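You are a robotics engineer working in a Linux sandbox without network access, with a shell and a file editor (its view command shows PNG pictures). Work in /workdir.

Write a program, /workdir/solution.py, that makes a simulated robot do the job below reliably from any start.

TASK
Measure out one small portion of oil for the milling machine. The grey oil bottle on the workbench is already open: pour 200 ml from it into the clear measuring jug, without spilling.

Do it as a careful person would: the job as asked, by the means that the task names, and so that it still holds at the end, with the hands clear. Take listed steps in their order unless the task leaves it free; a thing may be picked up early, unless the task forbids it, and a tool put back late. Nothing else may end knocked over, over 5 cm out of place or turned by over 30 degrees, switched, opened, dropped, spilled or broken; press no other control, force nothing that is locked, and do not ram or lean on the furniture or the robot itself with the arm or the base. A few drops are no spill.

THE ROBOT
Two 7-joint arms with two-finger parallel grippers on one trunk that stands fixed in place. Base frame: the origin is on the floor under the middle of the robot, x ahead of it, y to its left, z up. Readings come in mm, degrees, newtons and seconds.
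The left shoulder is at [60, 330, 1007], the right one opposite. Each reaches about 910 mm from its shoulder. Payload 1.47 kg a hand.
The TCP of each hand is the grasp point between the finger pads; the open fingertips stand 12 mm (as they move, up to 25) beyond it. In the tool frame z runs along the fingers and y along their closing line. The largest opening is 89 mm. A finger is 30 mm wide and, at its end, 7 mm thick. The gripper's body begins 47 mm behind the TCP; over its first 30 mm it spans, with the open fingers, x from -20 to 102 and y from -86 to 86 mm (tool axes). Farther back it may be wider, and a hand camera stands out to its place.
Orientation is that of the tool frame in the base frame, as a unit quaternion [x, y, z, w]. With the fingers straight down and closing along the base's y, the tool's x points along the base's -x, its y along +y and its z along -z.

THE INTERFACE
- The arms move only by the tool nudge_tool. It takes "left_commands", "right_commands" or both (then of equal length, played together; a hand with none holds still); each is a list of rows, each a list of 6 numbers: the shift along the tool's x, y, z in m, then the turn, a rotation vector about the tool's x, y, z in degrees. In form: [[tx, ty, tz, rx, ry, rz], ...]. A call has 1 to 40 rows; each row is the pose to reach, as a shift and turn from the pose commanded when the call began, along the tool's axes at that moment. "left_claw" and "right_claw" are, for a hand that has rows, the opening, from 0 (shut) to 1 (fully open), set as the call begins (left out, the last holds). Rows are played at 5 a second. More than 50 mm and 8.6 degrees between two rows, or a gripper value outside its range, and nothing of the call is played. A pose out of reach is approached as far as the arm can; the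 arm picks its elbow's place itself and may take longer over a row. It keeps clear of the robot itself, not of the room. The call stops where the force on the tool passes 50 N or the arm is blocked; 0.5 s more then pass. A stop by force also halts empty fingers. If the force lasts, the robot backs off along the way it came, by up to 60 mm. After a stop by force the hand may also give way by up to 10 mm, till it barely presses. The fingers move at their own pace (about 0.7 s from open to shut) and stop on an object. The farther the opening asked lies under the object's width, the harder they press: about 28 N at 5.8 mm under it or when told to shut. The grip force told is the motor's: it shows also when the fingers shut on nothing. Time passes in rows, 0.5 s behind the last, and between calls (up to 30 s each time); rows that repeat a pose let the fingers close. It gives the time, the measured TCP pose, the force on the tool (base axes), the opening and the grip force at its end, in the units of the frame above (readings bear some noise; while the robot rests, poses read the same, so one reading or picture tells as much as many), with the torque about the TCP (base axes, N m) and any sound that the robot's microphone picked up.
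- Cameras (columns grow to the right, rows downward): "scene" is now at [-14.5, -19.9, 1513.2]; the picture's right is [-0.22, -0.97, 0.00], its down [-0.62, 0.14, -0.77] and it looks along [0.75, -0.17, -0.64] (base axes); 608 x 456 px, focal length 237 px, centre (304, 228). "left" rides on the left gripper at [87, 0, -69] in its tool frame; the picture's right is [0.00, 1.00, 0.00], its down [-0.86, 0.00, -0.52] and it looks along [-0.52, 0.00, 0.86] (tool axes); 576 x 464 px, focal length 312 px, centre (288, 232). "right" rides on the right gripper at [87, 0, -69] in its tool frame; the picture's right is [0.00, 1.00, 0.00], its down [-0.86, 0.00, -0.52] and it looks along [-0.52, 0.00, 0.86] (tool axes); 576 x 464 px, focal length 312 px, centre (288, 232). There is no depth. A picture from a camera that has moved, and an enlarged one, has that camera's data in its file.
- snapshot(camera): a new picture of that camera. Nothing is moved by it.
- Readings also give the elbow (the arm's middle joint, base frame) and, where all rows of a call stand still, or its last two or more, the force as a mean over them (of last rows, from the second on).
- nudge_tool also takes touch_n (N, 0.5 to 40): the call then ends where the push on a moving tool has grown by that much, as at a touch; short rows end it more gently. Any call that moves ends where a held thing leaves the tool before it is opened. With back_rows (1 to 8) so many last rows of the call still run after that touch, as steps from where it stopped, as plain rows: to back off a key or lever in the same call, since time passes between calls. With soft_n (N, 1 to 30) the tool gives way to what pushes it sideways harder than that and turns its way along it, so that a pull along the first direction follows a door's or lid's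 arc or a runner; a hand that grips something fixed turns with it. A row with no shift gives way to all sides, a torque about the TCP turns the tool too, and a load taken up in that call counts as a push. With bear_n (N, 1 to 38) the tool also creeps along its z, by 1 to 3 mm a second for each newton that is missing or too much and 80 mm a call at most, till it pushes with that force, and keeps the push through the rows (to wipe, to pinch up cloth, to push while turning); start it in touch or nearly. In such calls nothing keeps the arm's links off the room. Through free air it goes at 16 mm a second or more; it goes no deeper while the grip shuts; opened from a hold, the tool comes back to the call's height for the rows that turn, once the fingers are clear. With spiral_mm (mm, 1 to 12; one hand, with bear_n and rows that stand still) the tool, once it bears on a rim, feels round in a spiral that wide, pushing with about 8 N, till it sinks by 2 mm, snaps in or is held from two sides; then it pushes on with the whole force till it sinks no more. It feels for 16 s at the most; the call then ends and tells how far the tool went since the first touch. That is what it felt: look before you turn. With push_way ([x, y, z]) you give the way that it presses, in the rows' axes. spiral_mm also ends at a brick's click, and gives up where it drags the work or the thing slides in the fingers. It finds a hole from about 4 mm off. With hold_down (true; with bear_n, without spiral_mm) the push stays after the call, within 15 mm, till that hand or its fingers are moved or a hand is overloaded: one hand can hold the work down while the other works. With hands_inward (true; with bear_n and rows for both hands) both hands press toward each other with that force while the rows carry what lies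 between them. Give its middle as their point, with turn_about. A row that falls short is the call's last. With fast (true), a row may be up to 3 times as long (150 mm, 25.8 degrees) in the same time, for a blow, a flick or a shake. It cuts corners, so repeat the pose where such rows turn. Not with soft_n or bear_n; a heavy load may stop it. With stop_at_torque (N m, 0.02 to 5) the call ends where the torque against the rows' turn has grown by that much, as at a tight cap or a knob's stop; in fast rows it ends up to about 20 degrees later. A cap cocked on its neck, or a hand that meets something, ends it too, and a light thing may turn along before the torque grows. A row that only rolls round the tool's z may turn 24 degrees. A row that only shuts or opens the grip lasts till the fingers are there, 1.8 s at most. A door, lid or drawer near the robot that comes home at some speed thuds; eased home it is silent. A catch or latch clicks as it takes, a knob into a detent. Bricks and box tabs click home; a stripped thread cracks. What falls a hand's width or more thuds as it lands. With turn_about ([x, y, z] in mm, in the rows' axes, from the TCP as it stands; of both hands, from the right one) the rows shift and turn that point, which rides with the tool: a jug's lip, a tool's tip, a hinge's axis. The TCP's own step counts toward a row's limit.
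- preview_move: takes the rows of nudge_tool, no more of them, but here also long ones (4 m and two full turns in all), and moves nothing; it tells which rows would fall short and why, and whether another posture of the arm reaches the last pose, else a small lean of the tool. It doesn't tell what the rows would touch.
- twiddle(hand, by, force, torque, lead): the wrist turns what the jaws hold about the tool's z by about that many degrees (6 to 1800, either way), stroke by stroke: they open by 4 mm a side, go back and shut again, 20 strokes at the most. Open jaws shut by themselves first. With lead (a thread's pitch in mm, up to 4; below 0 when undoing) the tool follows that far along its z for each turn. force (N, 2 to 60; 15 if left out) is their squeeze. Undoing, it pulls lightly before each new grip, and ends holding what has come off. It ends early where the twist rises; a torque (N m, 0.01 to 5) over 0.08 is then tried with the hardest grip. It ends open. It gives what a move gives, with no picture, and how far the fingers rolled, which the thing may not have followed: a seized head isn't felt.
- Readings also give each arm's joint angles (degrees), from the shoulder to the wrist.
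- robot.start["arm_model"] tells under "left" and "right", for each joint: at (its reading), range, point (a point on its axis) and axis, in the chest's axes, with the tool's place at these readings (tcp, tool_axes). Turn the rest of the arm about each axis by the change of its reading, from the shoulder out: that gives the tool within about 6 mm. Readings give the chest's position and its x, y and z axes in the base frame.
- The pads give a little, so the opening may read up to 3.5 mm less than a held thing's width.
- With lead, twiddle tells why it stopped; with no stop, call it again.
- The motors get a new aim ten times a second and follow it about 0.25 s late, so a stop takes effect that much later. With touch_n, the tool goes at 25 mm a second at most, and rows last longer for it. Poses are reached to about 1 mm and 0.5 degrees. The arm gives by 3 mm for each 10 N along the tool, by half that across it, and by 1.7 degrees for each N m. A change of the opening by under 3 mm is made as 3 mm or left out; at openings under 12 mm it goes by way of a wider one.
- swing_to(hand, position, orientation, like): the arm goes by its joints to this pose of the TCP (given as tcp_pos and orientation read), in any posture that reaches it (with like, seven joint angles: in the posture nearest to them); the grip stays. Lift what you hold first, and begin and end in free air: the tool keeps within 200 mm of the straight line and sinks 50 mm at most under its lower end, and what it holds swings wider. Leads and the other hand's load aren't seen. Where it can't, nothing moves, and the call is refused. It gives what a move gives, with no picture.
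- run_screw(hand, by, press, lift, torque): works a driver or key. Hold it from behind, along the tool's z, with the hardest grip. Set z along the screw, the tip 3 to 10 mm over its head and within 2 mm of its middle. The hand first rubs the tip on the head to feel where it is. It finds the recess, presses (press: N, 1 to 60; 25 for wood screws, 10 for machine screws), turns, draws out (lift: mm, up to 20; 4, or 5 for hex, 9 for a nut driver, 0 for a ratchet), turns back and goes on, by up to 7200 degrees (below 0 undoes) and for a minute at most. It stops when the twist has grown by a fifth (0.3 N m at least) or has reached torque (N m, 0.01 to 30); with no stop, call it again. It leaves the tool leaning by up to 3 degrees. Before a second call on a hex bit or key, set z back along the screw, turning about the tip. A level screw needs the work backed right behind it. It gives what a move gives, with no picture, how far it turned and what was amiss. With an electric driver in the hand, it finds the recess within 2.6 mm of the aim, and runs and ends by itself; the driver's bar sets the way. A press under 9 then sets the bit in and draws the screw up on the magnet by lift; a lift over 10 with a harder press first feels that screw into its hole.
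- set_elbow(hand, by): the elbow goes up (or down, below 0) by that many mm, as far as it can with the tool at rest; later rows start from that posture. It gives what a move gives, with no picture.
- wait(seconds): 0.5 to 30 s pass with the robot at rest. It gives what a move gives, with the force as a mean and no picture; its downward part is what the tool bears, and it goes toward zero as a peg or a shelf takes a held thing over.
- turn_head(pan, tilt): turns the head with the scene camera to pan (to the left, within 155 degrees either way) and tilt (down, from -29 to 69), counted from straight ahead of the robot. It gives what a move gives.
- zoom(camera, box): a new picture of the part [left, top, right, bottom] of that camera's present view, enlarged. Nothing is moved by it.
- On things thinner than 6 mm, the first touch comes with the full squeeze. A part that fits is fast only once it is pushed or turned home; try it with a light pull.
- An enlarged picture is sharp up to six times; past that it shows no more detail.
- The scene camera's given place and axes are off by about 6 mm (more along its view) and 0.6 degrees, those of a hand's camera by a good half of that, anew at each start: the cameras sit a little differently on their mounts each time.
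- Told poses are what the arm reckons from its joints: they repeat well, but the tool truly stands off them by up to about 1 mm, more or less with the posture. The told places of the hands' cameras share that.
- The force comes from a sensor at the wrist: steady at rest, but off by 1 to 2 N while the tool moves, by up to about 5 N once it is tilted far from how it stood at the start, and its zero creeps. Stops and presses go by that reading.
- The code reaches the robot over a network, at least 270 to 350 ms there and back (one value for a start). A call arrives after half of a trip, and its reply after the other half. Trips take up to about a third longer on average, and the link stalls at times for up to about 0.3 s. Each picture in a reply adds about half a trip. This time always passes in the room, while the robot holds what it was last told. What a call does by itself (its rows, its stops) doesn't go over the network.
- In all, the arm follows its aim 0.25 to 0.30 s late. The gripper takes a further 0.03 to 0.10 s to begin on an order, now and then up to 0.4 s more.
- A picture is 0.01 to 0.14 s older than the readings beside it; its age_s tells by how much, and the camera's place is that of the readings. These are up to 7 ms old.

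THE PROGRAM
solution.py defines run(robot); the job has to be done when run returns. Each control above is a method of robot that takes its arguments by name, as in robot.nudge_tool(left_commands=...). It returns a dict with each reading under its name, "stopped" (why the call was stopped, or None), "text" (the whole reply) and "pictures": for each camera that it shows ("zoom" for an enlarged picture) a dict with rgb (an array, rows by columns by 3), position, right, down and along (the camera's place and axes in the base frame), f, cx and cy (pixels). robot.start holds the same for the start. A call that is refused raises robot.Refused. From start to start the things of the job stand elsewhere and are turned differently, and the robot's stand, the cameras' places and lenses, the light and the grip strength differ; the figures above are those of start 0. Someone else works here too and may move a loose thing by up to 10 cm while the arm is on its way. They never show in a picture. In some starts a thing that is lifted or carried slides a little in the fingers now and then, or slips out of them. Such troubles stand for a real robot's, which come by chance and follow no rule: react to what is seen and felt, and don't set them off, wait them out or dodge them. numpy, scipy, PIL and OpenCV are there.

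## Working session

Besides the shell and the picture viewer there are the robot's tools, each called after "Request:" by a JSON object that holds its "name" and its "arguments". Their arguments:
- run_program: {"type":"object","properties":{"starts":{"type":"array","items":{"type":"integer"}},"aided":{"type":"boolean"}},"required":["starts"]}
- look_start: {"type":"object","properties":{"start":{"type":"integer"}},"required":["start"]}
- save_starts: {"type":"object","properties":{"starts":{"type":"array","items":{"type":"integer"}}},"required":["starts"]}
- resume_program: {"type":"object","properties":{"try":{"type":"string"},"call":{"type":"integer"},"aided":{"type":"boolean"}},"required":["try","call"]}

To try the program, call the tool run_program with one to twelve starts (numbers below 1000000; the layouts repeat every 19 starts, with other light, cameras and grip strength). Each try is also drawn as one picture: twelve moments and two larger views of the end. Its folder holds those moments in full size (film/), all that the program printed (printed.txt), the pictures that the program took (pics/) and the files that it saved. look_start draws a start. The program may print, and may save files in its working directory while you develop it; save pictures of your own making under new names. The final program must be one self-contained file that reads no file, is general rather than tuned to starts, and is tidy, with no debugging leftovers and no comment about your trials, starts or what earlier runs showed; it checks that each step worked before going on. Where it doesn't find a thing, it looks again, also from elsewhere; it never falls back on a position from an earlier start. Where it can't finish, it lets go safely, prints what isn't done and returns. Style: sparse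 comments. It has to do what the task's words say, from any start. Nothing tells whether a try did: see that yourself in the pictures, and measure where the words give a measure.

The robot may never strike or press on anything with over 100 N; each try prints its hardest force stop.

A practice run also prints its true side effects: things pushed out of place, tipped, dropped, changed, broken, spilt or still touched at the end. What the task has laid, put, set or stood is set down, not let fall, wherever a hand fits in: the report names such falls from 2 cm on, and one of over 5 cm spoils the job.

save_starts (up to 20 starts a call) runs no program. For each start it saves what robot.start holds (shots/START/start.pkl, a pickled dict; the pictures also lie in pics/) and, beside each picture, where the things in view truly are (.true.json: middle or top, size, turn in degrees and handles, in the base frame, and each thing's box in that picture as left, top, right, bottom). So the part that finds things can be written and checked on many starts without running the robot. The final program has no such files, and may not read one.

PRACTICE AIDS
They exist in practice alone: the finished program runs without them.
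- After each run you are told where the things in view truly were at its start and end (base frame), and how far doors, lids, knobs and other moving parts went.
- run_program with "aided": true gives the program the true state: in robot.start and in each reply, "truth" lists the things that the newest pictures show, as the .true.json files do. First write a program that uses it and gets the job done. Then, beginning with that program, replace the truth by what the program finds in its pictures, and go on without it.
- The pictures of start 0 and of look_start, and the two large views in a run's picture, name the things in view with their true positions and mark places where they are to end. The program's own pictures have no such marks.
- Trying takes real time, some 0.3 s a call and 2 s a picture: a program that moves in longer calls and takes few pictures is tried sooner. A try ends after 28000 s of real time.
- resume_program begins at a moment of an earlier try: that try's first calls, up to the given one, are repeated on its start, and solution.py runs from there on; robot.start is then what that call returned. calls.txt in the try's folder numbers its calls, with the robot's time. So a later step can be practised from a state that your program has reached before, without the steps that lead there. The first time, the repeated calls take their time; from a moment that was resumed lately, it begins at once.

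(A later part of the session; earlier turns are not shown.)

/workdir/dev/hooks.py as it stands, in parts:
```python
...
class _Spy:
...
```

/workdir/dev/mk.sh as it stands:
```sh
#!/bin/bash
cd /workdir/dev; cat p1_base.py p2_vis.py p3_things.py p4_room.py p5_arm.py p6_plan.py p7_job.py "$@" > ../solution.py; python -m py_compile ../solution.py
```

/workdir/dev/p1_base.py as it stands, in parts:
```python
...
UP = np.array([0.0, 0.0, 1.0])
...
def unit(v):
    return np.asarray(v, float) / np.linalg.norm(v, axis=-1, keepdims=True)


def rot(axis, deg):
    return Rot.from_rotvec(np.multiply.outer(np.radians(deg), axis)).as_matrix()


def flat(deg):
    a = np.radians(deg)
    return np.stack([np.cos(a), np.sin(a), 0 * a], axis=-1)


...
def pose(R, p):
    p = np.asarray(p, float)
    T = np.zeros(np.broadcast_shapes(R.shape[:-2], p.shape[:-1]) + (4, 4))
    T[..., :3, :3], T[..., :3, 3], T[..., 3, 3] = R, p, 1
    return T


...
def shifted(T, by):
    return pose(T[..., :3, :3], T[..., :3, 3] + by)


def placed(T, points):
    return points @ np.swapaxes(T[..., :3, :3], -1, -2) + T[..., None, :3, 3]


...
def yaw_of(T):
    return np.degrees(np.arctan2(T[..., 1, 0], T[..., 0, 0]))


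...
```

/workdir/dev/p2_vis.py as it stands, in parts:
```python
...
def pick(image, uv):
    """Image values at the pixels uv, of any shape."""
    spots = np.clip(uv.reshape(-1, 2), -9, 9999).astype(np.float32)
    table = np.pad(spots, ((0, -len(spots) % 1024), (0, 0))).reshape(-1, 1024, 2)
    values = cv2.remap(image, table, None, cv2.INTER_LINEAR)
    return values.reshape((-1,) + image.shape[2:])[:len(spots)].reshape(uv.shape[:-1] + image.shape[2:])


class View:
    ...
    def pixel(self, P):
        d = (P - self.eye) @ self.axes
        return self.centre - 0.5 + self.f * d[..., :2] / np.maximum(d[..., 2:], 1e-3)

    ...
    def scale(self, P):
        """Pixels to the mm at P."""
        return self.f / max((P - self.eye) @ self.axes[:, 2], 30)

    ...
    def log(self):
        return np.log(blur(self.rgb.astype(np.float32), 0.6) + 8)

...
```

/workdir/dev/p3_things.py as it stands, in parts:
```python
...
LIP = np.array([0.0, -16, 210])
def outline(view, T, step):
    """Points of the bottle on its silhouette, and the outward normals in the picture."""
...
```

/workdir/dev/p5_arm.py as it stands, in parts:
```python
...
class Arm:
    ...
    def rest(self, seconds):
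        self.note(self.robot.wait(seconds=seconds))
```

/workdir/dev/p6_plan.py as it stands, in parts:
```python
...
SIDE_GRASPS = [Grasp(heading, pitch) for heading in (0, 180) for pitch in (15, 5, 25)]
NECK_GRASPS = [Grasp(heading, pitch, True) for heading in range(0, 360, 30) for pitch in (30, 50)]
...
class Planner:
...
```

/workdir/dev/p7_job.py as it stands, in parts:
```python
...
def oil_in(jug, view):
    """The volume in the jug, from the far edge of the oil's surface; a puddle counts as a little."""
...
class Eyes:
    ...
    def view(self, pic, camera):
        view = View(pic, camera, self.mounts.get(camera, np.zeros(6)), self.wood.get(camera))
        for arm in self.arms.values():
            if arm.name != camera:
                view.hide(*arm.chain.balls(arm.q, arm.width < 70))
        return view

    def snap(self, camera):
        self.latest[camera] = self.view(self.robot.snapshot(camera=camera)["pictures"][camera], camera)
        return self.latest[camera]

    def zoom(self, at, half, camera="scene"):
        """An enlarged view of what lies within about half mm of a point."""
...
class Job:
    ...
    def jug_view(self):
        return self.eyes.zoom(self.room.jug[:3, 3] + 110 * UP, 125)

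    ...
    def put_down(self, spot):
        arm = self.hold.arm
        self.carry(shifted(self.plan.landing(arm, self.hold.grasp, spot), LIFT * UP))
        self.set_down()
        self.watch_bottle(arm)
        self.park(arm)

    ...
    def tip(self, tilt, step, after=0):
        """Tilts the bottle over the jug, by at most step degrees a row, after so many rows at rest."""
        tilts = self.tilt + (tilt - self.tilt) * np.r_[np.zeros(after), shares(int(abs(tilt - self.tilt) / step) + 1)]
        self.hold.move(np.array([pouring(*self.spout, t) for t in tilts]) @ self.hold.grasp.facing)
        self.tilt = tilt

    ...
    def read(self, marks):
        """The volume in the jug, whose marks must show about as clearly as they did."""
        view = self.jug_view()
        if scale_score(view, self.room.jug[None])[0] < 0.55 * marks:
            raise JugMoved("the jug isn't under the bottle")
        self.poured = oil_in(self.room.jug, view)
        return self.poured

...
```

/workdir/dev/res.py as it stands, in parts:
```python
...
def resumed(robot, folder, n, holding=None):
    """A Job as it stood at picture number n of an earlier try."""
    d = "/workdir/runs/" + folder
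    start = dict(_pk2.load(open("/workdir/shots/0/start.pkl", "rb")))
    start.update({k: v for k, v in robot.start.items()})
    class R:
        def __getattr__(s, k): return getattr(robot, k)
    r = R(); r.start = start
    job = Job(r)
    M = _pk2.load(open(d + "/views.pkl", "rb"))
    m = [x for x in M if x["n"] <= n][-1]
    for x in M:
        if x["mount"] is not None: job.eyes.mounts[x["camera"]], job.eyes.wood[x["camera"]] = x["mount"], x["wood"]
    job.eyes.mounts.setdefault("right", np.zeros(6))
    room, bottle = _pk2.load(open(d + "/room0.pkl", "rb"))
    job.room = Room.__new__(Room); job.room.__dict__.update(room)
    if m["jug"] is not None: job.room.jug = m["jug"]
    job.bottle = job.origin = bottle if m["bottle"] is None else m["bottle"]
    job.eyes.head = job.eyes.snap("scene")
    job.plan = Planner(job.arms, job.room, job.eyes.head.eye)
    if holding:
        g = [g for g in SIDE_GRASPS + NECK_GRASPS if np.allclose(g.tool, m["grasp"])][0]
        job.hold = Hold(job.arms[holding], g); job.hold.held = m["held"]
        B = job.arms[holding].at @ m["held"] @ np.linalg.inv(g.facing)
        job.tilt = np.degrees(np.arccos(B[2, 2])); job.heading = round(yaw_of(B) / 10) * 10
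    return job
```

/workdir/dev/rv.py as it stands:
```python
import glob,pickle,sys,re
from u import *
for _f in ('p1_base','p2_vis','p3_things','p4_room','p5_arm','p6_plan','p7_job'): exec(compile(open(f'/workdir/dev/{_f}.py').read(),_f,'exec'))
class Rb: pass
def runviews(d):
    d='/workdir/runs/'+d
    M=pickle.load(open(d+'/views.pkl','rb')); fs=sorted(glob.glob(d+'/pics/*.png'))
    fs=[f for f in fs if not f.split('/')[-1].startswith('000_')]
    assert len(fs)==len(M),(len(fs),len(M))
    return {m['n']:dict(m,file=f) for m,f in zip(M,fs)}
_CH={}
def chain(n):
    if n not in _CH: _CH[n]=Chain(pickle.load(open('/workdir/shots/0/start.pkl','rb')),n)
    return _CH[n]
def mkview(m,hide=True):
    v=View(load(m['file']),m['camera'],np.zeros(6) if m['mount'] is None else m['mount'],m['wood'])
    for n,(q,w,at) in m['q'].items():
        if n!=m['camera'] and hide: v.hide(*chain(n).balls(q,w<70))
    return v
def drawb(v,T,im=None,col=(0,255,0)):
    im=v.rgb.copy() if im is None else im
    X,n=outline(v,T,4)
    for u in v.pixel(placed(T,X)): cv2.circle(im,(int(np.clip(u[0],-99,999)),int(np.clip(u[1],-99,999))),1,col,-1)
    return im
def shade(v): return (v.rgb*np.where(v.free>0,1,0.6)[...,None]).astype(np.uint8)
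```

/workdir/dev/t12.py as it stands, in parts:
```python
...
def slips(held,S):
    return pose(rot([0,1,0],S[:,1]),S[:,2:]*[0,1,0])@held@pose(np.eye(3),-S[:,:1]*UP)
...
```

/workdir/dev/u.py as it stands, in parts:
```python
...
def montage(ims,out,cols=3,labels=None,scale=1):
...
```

```bash
cd /workdir/dev; sed -n 50,60p ../runs/027_start22/calls.txt; python - <<'E'
p='res.py';s=open(p).read()
s=s.replace('job.eyes.head = job.eyes.snap("scene")\n    job.plan = Planner(job.arms, job.room, job.eyes.head.eye)','job.plan = Planner(job.arms, job.room, job.eyes.snap("scene").eye)')
s=s.replace('job.heading = round(yaw_of(B) / 10) * 10','job.spout = (job.room.jug, round(yaw_of(B) / 10) * 10)')
open(p,'w').write(s)
E
cat > exp20.py <<'E'


def run(robot):
    robot = _Spy(robot)
    job = resumed(robot, "027_start22", 55, "left")
    arm = job.hold.arm
    job.tip(74, 2.5)
    job.tip(87.5, 2.5)
    t0 = arm.time
    vs = []
    for k in range(14):
        vs.append(oil_in(job.room.jug, job.jug_view()))
        flow = (vs[-1] - vs[-3]) / 1.1 if k > 1 else 0
        if vs[-1] + 1.4 * flow > 195: break
    job.tip(job.tilt - 25, 6)
    print(np.round(vs), t0, arm.time)
    for k in range(4):
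        print(round(oil_in(job.room.jug, job.jug_view())), end=" ")
        arm.rest(1)
    job.tip(45, 4)
E
./mk.sh hooks.py res.py exp20.py
```

```text
50 66.5 s zoom
51 67.0 s snapshot
52 67.8 s zoom
53 71.7 s nudge_tool
54 72.0 s zoom
55 72.5 s snapshot
56 73.3 s zoom
57 76.7 s nudge_tool
58 77.0 s zoom
59 78.2 s nudge_tool
60 78.5 s zoom
```

Request:
{"name": "resume_program", "arguments": {"try": "027_start22", "call": 53}}

```text
start 22: the program ran to its end; ended at 92 s after 16 calls; force stops 0; side effects: way oil tipped; picture: runs/028_start22/film.png
truly, at the start (base frame, mm): way oil bottle middle [727.0, 46.0, 991.0], turned 121.0 degrees; measuring jug middle [798.0, 254.0, 954.0], turned -91.0 degrees
truly, at the end (base frame, mm): way oil bottle middle [826.0, 350.0, 1127.0], turned 160.0 degrees; measuring jug middle [798.0, 255.0, 953.0], turned -90.0 degrees; microfibre cloth middle [800.0, 469.0, 883.0], its own corners [[636.0, 638.0, 884.0], [634.0, 314.0, 883.0], [954.0, 305.0, 883.0], [959.0, 629.0, 883.0]], 100% lying open; lid middle [950.0, 150.0, 891.0], turned -90.0 degrees; spray button middle [900.0, 20.0, 1051.0], slid to -0.0 (shut 0.0, open 4.0); funnel middle [1130.0, 280.0, 942.0], turned -90.0 degrees; oil spray can middle [900.0, 20.0, 964.0], turned -90.0 degrees; left workbench drawer middle [817.0, 179.0, 757.0], slid to 0.0 (shut 0.0, open 465.0); deburring stone middle [710.0, -340.0, 892.0], turned 0.0 degrees
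truly, parts that move: left workbench drawer slides from 0 (shut) to 465 (open) mm: 0 at the start, 0 to 0 on the way, 0 at the end; spray button slides from 0 (shut) to 4 (open) mm: -0 at the start, -0 to -0 on the way, -0 at the end
[ 28. 117. 143.] 77.5 80.9
203 203 203 203
```

```bash
cd /workdir/dev; cat >> exp20.py <<'E'
    job.tip(0, 4)
    job.put_down(job.bottle)
    for k in range(3):
        print(round(oil_in(job.room.jug, job.jug_view())), end=" ")
        arm.rest(30)
    job.eyes.zoom(job.room.jug[:3, 3] + [0, 60, 0], 90)
E
./mk.sh hooks.py res.py exp20.py
```

```text
(no output)
```

Request:
{"name": "resume_program", "arguments": {"try": "027_start22", "call": 53}}

```text
start 22: the program ran to its end; ended at 225 s after 45 calls; force stops 0; side effects: none; picture: runs/029_start22/film.png
truly, at the start (base frame, mm): way oil bottle middle [727.0, 46.0, 991.0], turned 121.0 degrees; measuring jug middle [798.0, 254.0, 954.0], turned -91.0 degrees
truly, at the end (base frame, mm): way oil bottle middle [729.0, 47.0, 991.0], turned 121.0 degrees; measuring jug middle [798.0, 255.0, 953.0], turned -90.0 degrees; deburring stone middle [710.0, -340.0, 892.0], turned 0.0 degrees
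truly, parts that move: spray button slides from 0 (shut) to 4 (open) mm: -0 at the start, -0 to -0 on the way, -0 at the end; left workbench drawer slides from 0 (shut) to 465 (open) mm: 0 at the start, 0 to 0 on the way, 0 at the end
[ 27. 119. 148.] 77.5 80.9
205 205 205 205 207 207 207
```

```bash
cd /workdir/dev; cat > exp21.py <<'E'


def run(robot):
    robot = _Spy(robot)
    job = resumed(robot, "027_start22", 55, "left")
    arm = job.hold.arm
    job.tip(74, 2.5)
    job.tip(TILT, 2.5)
    t0 = arm.time
    vs = []
    for k in range(40):
        vs.append(oil_in(job.room.jug, job.jug_view()))
        flow = (vs[-1] - vs[-3]) / 1.1 if k > 1 else 0
        if vs[-1] + 1.4 * flow > 195: break
    job.tip(job.tilt - 25, 6)
    print(np.round(vs), t0, arm.time)
    for k in range(4):
        print(round(oil_in(job.room.jug, job.jug_view())), end=" ")
        arm.rest(1)
    job.eyes.zoom(job.room.jug[:3, 3] + [0, 60, 0], 90)
TILT = 85.2
E
./mk.sh hooks.py res.py exp21.py; tail -32 ../runs/029_start22/calls.txt | head -0; head -16 ../runs/028_start22/calls.txt
```

```text
1 3.1 s swing_to
2 6.8 s swing_to
3 8.1 s nudge_tool
4 8.4 s snapshot
5 8.9 s snapshot
6 11.1 s nudge_tool
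7 11.4 s snapshot
8 11.9 s snapshot
9 13.9 s nudge_tool
10 14.2 s snapshot
11 14.7 s snapshot
12 16.9 s nudge_tool
13 17.2 s snapshot
14 17.7 s snapshot
15 19.9 s nudge_tool
16 21.3 s turn_head
```

Request:
{"name": "resume_program", "arguments": {"try": "027_start22", "call": 53}}

```text
start 22: the program ran to its end; ended at 94 s after 23 calls; force stops 0; side effects: way oil tipped; picture: runs/030_start22/film.png
truly, at the start (base frame, mm): way oil bottle middle [727.0, 46.0, 991.0], turned 121.0 degrees; measuring jug middle [798.0, 254.0, 954.0], turned -91.0 degrees
truly, at the end (base frame, mm): way oil bottle middle [830.0, 361.0, 1104.0], turned 160.0 degrees; measuring jug middle [798.0, 255.0, 953.0], turned -90.0 degrees; microfibre cloth middle [800.0, 469.0, 883.0], its own corners [[636.0, 638.0, 884.0], [634.0, 314.0, 883.0], [954.0, 305.0, 883.0], [959.0, 629.0, 883.0]], 100% lying open; lid middle [950.0, 150.0, 891.0], turned -90.0 degrees; funnel middle [1130.0, 280.0, 942.0], turned -90.0 degrees; spray button middle [900.0, 20.0, 1051.0], slid to -0.0 (shut 0.0, open 4.0); left workbench drawer middle [817.0, 179.0, 757.0], slid to 0.0 (shut 0.0, open 465.0); oil spray can middle [900.0, 20.0, 964.0], turned -90.0 degrees; deburring stone middle [710.0, -340.0, 892.0], turned 0.0 degrees
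truly, parts that move: spray button slides from 0 (shut) to 4 (open) mm: -0 at the start, -0 to -0 on the way, -0 at the end; left workbench drawer slides from 0 (shut) to 465 (open) mm: 0 at the start, 0 to 0 on the way, 0 at the end
[ 33.  57.  86. 106. 121. 136. 147. 157. 168. 176.] 77.3 83.9
200 199 199 199
```

```bash
cd /workdir/runs; tail -n +53 030_start22/calls.txt | tr '\n' ';'; ls 030_start22/pics | head -5; cat 030_start22/pics/$(ls 030_start22/pics | grep zoom | grep json | head -1)
```

```text
53 71.7 s nudge_tool;54 72.0 s snapshot;55 75.4 s nudge_tool;56 77.3 s nudge_tool;57 77.6 s zoom;58 78.0 s zoom;59 78.5 s zoom;60 79.0 s zoom;61 79.4 s zoom;62 79.9 s zoom;63 80.4 s zoom;64 80.9 s zoom;65 81.4 s zoom;66 81.8 s zoom;67 83.9 s nudge_tool;68 84.2 s zoom;69 86.2 s wait;70 86.5 s zoom;71 88.5 s wait;72 88.8 s zoom;73 90.8 s wait;74 91.1 s zoom;75 93.1 s wait;76 93.4 s zoom;067_scene.json
067_scene.png
071_zoom.json
071_zoom.png
072_zoom.json
{"position": [-10.8, -4.4, 1515.8], "right": [-0.0501, -0.9987, 0.0001], "down": [-0.6143, 0.0307, -0.7885], "along": [0.7875, -0.0396, -0.6151], "f": 1712.7, "cx": 884.1, "cy": 369.4, "age_s": 0.073}
```

```bash
cd /workdir/dev; cat > exp22.py <<'E'


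def run(robot):
    robot = _Spy(robot)
    job = resumed(robot, "027_start22", 55, "left")
    arm = job.hold.arm
    r = robot.zoom(camera="scene", box=[100, 100, 300, 250])
    print([k for k in r], repr(r["text"][:400]), [k for k in r["pictures"]["zoom"]])
    job.tip(76, 2.5)
    while True:
        ml = oil_in(job.room.jug, job.jug_view())
        print("%.1f:%.1f" % (job.tilt, ml), end=" ")
        if ml > 3: break
        job.tip(job.tilt + 0.66, 2.5)
    job.tip(TILT, 2.5)
    t0 = arm.time
    vs = []
    for k in range(40):
        vs.append(oil_in(job.room.jug, job.jug_view()))
        flow = (vs[-1] - vs[-3]) / 1.1 if k > 1 else 0
        if vs[-1] + 1.4 * flow > 195: break
    job.tip(job.tilt - 25, 6)
    print(np.round(vs), t0, arm.time)
    for k in range(2):
        print(round(oil_in(job.room.jug, job.jug_view())), end=" ")
        arm.rest(2)
    job.eyes.zoom(job.room.jug[:3, 3] + [0, 60, 0], 90)
TILT = 85.0
E
./mk.sh hooks.py res.py exp22.py
```

```text
(no output)
```

Request:
{"name": "resume_program", "arguments": {"try": "027_start22", "call": 53}}

```text
start 22: the program ran to its end; ended at 100 s after 32 calls; force stops 0; side effects: way oil tipped; picture: runs/031_start22/film.png
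truly, at the start (base frame, mm): way oil bottle middle [727.0, 46.0, 991.0], turned 121.0 degrees; measuring jug middle [798.0, 254.0, 954.0], turned -91.0 degrees
truly, at the end (base frame, mm): way oil bottle middle [830.0, 361.0, 1105.0], turned 160.0 degrees; measuring jug middle [798.0, 255.0, 953.0], turned -90.0 degrees; microfibre cloth middle [800.0, 469.0, 883.0], its own corners [[636.0, 638.0, 884.0], [634.0, 314.0, 883.0], [954.0, 305.0, 883.0], [959.0, 629.0, 883.0]], 100% lying open; lid middle [950.0, 150.0, 891.0], turned -90.0 degrees; funnel middle [1130.0, 280.0, 942.0], turned -90.0 degrees; spray button middle [900.0, 20.0, 1051.0], slid to -0.0 (shut 0.0, open 4.0); left workbench drawer middle [817.0, 179.0, 757.0], slid to 0.0 (shut 0.0, open 465.0); oil spray can middle [900.0, 20.0, 964.0], turned -90.0 degrees; deburring stone middle [710.0, -340.0, 892.0], turned 0.0 degrees
truly, parts that move: spray button slides from 0 (shut) to 4 (open) mm: -0 at the start, -0 to -0 on the way, -0 at the end; left workbench drawer slides from 0 (shut) to 465 (open) mm: 0 at the start, 0 to 0 on the way, 0 at the end
['stopped', 'text', '3.04 times; it has an f, cx and cy of its own', 'pictures'] '3.04 times; it has an f, cx and cy of its own' ['position', 'right', 'down', 'along', 'f', 'cx', 'cy', 'age_s', 'rgb']
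76.0:0.0 76.7:0.0 77.3:0.0 78.0:0.0 78.6:0.1 79.3:4.2 [ 40.  60.  87. 102. 118. 127. 138. 147. 157. 167. 175.] 85.9 93.1
194 193
```

```bash
cd /workdir/dev; sed -i 's/^TILT = 85.0/TILT = 84.55/; /r = robot.zoom/d; /print(\[k for k in r\]/d; s/> 195: break/> 201: break/' exp22.py; ./mk.sh hooks.py res.py exp22.py
```

```text
(no output)
```

Request:
{"name": "resume_program", "arguments": {"try": "027_start22", "call": 53}}

```text
start 22: the program ran to its end; ended at 103 s after 35 calls; force stops 0; side effects: way oil tipped; spilled 5 ml, which were soaked up; picture: runs/032_start22/film.png
truly, at the start (base frame, mm): way oil bottle middle [727.0, 46.0, 991.0], turned 121.0 degrees; measuring jug middle [798.0, 254.0, 954.0], turned -91.0 degrees
truly, at the end (base frame, mm): way oil bottle middle [829.0, 361.0, 1106.0], turned 160.0 degrees; measuring jug middle [798.0, 255.0, 953.0], turned -90.0 degrees; microfibre cloth middle [800.0, 469.0, 883.0], its own corners [[636.0, 638.0, 884.0], [634.0, 314.0, 883.0], [954.0, 305.0, 883.0], [959.0, 629.0, 883.0]], 100% lying open; lid middle [950.0, 150.0, 891.0], turned -90.0 degrees; funnel middle [1130.0, 280.0, 942.0], turned -90.0 degrees; spray button middle [900.0, 20.0, 1051.0], slid to -0.0 (shut 0.0, open 4.0); left workbench drawer middle [817.0, 179.0, 757.0], slid to 0.0 (shut 0.0, open 465.0); oil spray can middle [900.0, 20.0, 964.0], turned -90.0 degrees; deburring stone middle [710.0, -340.0, 892.0], turned 0.0 degrees
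truly, parts that move: spray button slides from 0 (shut) to 4 (open) mm: -0 at the start, -0 to -0 on the way, -0 at the end; left workbench drawer slides from 0 (shut) to 465 (open) mm: 0 at the start, 0 to 0 on the way, 0 at the end
76.0:0.0 76.7:0.0 77.3:0.0 78.0:0.0 78.6:1.8 79.3:6.0 [ 40.  61.  79.  98. 109. 127. 136. 147. 152. 166. 167. 177. 177. 186. 189.] 86.9 96.1
205 205
```

```bash
cd /workdir/dev; cat > y6.py <<'E'
from rv import *
ims=[];lab=[]
for d,ns in (('027_start20',(36,40,45,50,62)),('027_start11',(36,66,70,75,79)),('027_start3',(54,126)),('027_start16',(-2,-1)),('027_start23',(-5,))):
    V=runviews(d)
    tr=[n for n,m in V.items() if m['held'] is not None and m['camera']!='scene']
    for n in ns:
        n=tr[n]-1 if n<0 else n
        m=V[n+1];v=mkview(m)
        ims.append(drawb(v,m['q'][m['hand']][2]@np.linalg.inv(m['grasp']),np.clip(shade(v)*1.3,0,255).astype(np.uint8)));lab.append('%s %d'%(d[9:],n))
montage(ims,'/tmp/a.png',5,lab,0.5)
E
python y6.py
```

```text
(no output)
```

View /tmp/a.png

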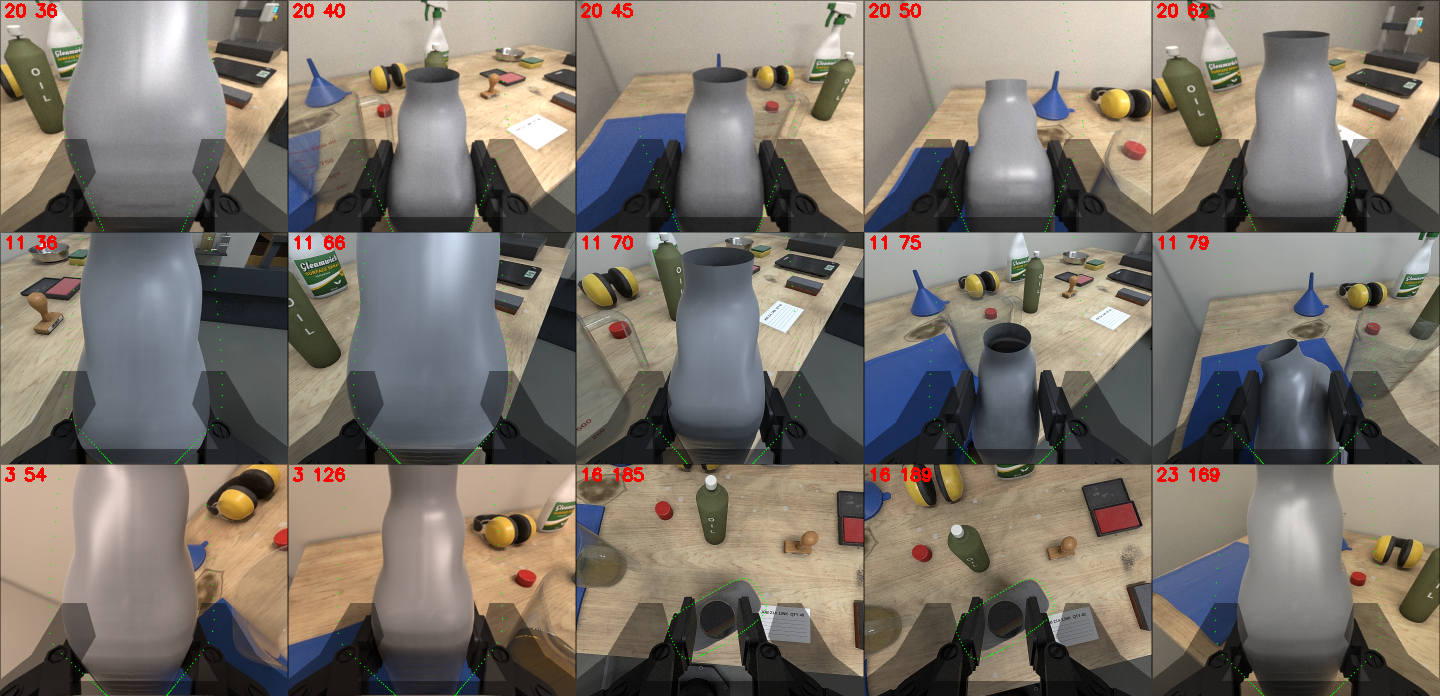

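```bash
cd /workdir/dev; cat > trk.py <<'E'
from rv import *
import time
def edge_strength(view, bottles, band):
    T = bottles[len(bottles) // 2]
    X, n = outline(view, T, 5)
    rim = 15.5 * flat(np.arange(0, 360, 10)) + LIP[2] * UP
    around = view.pixel(placed(T, np.roll(rim, 1, axis=0))) - view.pixel(placed(T, np.roll(rim, -1, axis=0)))
    X, n = np.r_[X[X[:, 2] < 208], rim], np.r_[n[X[:, 2] < 208], unit(around[:, ::-1] * [1, -1])]
    uv = view.pixel(placed(bottles, X))
    across = band * view.scale(T[:3, 3] + 160 * T[:3, 2]) * n
    step = np.abs(pick(view.log, uv + across) - pick(view.log, uv - across)).max(axis=2)
    seen = pick(view.free, uv) > 250
    return (np.minimum(step / 0.2, 1) * seen).sum(axis=1) / (seen.sum(axis=1) + 15)
class Hold(Hold):
    def helds(self, slips):
        down, out, pitch = slips.T
        slides = pose(np.eye(3), np.outer(out, flat(self.grasp.heading)) - np.outer(down, UP))
        return pose(rot([0, 1, 0], pitch), np.zeros(3)) @ np.linalg.inv(self.grasp.tool) @ slides
    def match(self, views, slips, band):
        bottles, aside = self.arm.at @ self.helds(slips), 1.5 * band * self.arm.at[:3, 1]
        each=[np.max([edge_strength(v, shifted(bottles, k * aside), band) for k in (-1, 0, 1)], axis=0) for v in views]
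        return np.mean(each, axis=0) - PEN * np.sqrt(np.abs(slips - self.slip) @ [1, 2, 3])
    def track(self, views):
        def lattice(*axes): return np.stack(np.meshgrid(*axes), -1).reshape(-1, 3)
        coarse = [lattice([down], np.arange(-4, 25, 4), np.arange(-18, 19, 3)) for down in range(0, 100, 4)]
        scores = np.concatenate([self.match(views, slips, 2) for slips in coarse])
        seeds = [self.slip, *np.concatenate(coarse)[np.argsort(-scores)[:3]]]
        near = lattice(np.arange(-4, 5), np.arange(-3, 4), np.arange(-2, 3))
        scores = np.array([self.match(views, seed + near, 1.1) for seed in seeds])
        i, j = np.unravel_index(scores.argmax(), scores.shape)
        self.slip = seeds[i] + near[j]; self.held = self.helds(self.slip[None])[0]
        return scores[i, j]
PEN=0.015
class A: pass
for d in sys.argv[1:]:
    V=runviews(d);h=None;o=[];last=None
    for n,m in V.items():
        if m['held'] is None: h=None
        if m['held'] is None or m['camera']=='scene': continue
        if h is None:
            a=A();g=[g for g in SIDE_GRASPS+NECK_GRASPS if np.allclose(g.tool,m['grasp'])][0];h=Hold(a,g);o.append('\n  |%s'%('n' if g.by_neck else 's'))
        a.at=m['q'][m['hand']][2]
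        t=time.process_time();s=h.track([mkview(V[n-1]),mkview(m)]);t=time.process_time()-t
        e=(a.at@h.held@[0,0,111.5,1])[:3]-m['truth'][0]
        B=a.at@h.held; et=np.degrees(np.arccos(B[2,2]))-m['truth'][2]
        o.append('%d,%d,%d(%.0f %+.0f t%+.0f s%.0f)'%(*h.slip,np.hypot(*e[:2]),e[2],et,100*s))
    print(d,'%.2fs'%t,' '.join(o))
E
python trk.py 027_start20 027_start11 027_start3 027_start16 027_start8 027_start23 027_start26
```

```text
027_start20 0.51s 
  |s -1,-1,0(3 +2 t+0 s56) 64,6,-3(1 -0 t-2 s60) 63,6,-3(1 -1 t-2 s73) 62,6,-20(2 -1 t-9 s44) 64,6,0(2 -1 t-1 s63) 64,6,0(2 -1 t-0 s72) 42,5,-2(1 -0 t+0 s63) 43,6,2(1 -1 t+0 s61) 44,6,2(1 -1 t+1 s65) 
  |s 0,2,-2(4 +2 t-0 s57) 1,2,-3(3 +1 t+1 s59) 1,2,-3(4 +2 t+0 s62) 1,2,-3(3 +1 t+0 s64) 1,2,-3(2 +2 t+0 s63) 1,3,-3(4 +3 t+1 s56) 6,13,-7(4 +5 t+0 s53) 10,13,-10(2 +2 t-0 s61) 9,11,-10(3 +1 t-0 s62) 9,12,-10(3 +2 t-1 s63) 9,12,-10(3 +2 t-0 s62) 9,12,-10(3 +2 t-1 s62)
027_start11 0.49s 
  |s 11,-2,1(1 +4 t+1 s55) 11,-4,0(2 +3 t+0 s58) 
  |s -2,0,0(2 +2 t+0 s63) 36,9,-2(0 +0 t-1 s59) 85,9,-2(1 +3 t-1 s66) 86,9,-2(31 +5 t-26 s41)
027_start3 0.48s 
  |s 0,1,0(1 -0 t+0 s65) 0,1,0(1 -1 t+0 s70) 6,3,-1(1 +2 t-1 s64) 7,2,-1(0 +1 t+1 s68) 11,3,-1(1 +0 t+1 s60) 11,4,-1(1 +1 t+1 s60) 29,8,-10(0 -1 t+1 s62) 29,9,-10(0 -2 t+2 s71) 29,9,-10(1 -2 t+1 s74) 29,9,-9(0 -2 t+1 s71)
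027_start16 0.44s 
  |n 0,2,0(2 +2 t+0 s79) 0,3,-1(2 +1 t+1 s77) 0,3,-1(2 +1 t+1 s75) 
  |s -2,1,2(1 +3 t+1 s54) 2,0,0(1 +4 t-1 s60) 3,0,-1(1 +3 t-0 s61) 2,0,0(1 +3 t-1 s65) 8,2,-1(2 +1 t-0 s54) 8,2,-1(2 +1 t+0 s57) 8,2,-1(1 +3 t-1 s66) 8,2,-2(1 +2 t+0 s61) 6,1,-1(1 +4 t-0 s61) 6,1,-1(1 +4 t-1 s63) 
  |n 19,1,0(1 +2 t+0 s69) 20,1,0(1 +1 t+0 s76) 20,1,0(0 +1 t+0 s75)
027_start8 0.50s 
  |s -1,1,1(2 +1 t+1 s60) -1,1,1(2 +1 t-0 s61) 
  |s -1,2,0(2 +1 t+0 s68) -1,2,0(2 +0 t+0 s64) 5,4,-1(3 +3 t-2 s62) 11,7,-2(5 +3 t-3 s61) 12,7,-2(5 +1 t-0 s59) 12,5,-2(3 +1 t-0 s58) 11,5,-3(3 +2 t-2 s64) 11,5,-3(2 +2 t-2 s63) 11,4,-4(2 +1 t-1 s65) 12,3,-4(1 +1 t-1 s68) 
  |s -1,2,1(2 +1 t+1 s63) -1,3,0(4 -1 t-0 s68)
027_start23 0.46s 
  |n 0,0,0(1 +1 t+0 s75) 0,1,-1(1 +1 t+1 s73) 0,1,-1(1 +0 t+1 s76) 0,1,-1(1 +1 t+1 s72) 
  |s 0,1,0(0 -0 t+0 s60) 0,1,0(0 -1 t-1 s60) 3,2,1(1 +2 t-0 s54) 3,2,1(1 +2 t+0 s60) 9,3,-1(1 +1 t-2 s63) 10,3,-1(0 +0 t-0 s54) 10,3,-1(1 +0 t-0 s57) 9,3,-1(1 -0 t-1 s66) 16,4,-3(0 +0 t-2 s53) 18,5,-7(0 +0 t+1 s55) 18,5,-7(0 +1 t-0 s64) 18,5,-7(1 +0 t+1 s63) 
  |n 0,0,0(1 +1 t-1 s69) 3,1,0(0 -3 t-1 s73) 3,1,0(0 -2 t-1 s73)
027_start26 0.49s 
  |s -1,1,0(3 +1 t+0 s57) -1,1,0(4 +2 t-0 s61) -1,1,0(3 +1 t+0 s61) -1,1,0(2 +0 t+0 s59) -1,1,0(3 +1 t-0 s54) -2,1,0(3 +1 t+0 s56) -2,1,1(3 +1 t+1 s59) -2,1,1(4 +2 t+0 s54) -2,1,1(3 +2 t+1 s58) -3,1,1(3 +3 t+1 s56) 
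  |s -1,3,1(3 +3 t+1 s54) 0,3,1(3 +2 t-1 s58) -1,3,1(3 +3 t-1 s54)
```

```bash
cd /workdir/runs; python3 - <<'E'
import glob,numpy as np
for d in sorted(glob.glob('027_*')+glob.glob('010_*')):
    C=[l.split() for l in open(d+'/calls.txt')]
    t=np.array([float(c[1]) for c in C]);k=[c[3] for c in C]
    sn=[t[i]-t[i-1] for i in range(1,len(t)) if k[i]=='snapshot' and k[i-1] in('snapshot','zoom') and t[i]-t[i-1]<1.2]
    ts=[float(l.split()[1]) for l in open(d+'/log.txt') if l.startswith('dose')]
    if len(ts)>3: print(d,'snap %.2f +- %.2f (%d)'%(np.mean(sn),np.std(sn),len(sn)),'cycle med %.2f mean %.2f sd %.2f'%(np.median(np.diff(ts)[:-1]),np.mean(np.diff(ts)[:-1]),np.std(np.diff(ts)[:-1])))
E
```

```text
010_start10 snap 0.53 +- 0.04 (4) cycle med 1.60 mean 1.66 sd 0.19
010_start11 snap 0.46 +- 0.05 (8) cycle med 1.60 mean 1.61 sd 0.19
010_start12 snap 0.48 +- 0.04 (4) cycle med 1.60 mean 1.58 sd 0.07
010_start13 snap 0.50 +- 0.00 (4) cycle med 1.50 mean 1.54 sd 0.05
010_start14 snap 0.48 +- 0.04 (4) cycle med 1.60 mean 1.58 sd 0.09
010_start15 snap 0.45 +- 0.05 (4) cycle med 1.50 mean 1.59 sd 0.22
010_start16 snap 0.50 +- 0.00 (4) cycle med 1.70 mean 1.70 sd 0.08
010_start3 snap 0.55 +- 0.05 (8) cycle med 1.70 mean 1.84 sd 0.27
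010_start6 snap 0.55 +- 0.05 (4) cycle med 1.60 mean 1.65 sd 0.09
010_start7 snap 0.48 +- 0.04 (4) cycle med 1.65 mean 1.66 sd 0.09
010_start8 snap 0.52 +- 0.04 (4) cycle med 1.70 mean 1.69 sd 0.09
010_start9 snap 0.50 +- 0.00 (4) cycle med 1.70 mean 1.72 sd 0.10
027_start16 snap 0.55 +- 0.06 (20) cycle med 1.70 mean 1.68 sd 0.07
027_start19 snap 0.51 +- 0.03 (14) cycle med 1.60 mean 1.65 sd 0.05
027_start20 snap 0.54 +- 0.05 (29) cycle med 1.70 mean 1.75 sd 0.13
027_start21 snap 0.51 +- 0.03 (20) cycle med 1.60 mean 1.60 sd 0.05
027_start22 snap 0.49 +- 0.03 (14) cycle med 1.60 mean 1.56 sd 0.06
027_start23 snap 0.51 +- 0.04 (23) cycle med 1.60 mean 1.59 sd 0.05
027_start24 snap 0.44 +- 0.05 (20) cycle med 1.50 mean 1.49 sd 0.03
027_start25 snap 0.42 +- 0.04 (20) cycle med 1.50 mean 1.55 sd 0.22
027_start26 snap 0.51 +- 0.02 (17) cycle med 1.60 mean 1.57 sd 0.07
027_start3 snap 0.57 +- 0.09 (14) cycle med 1.70 mean 1.71 sd 0.16
027_start8 snap 0.56 +- 0.06 (18) cycle med 1.70 mean 1.70 sd 0.17
```

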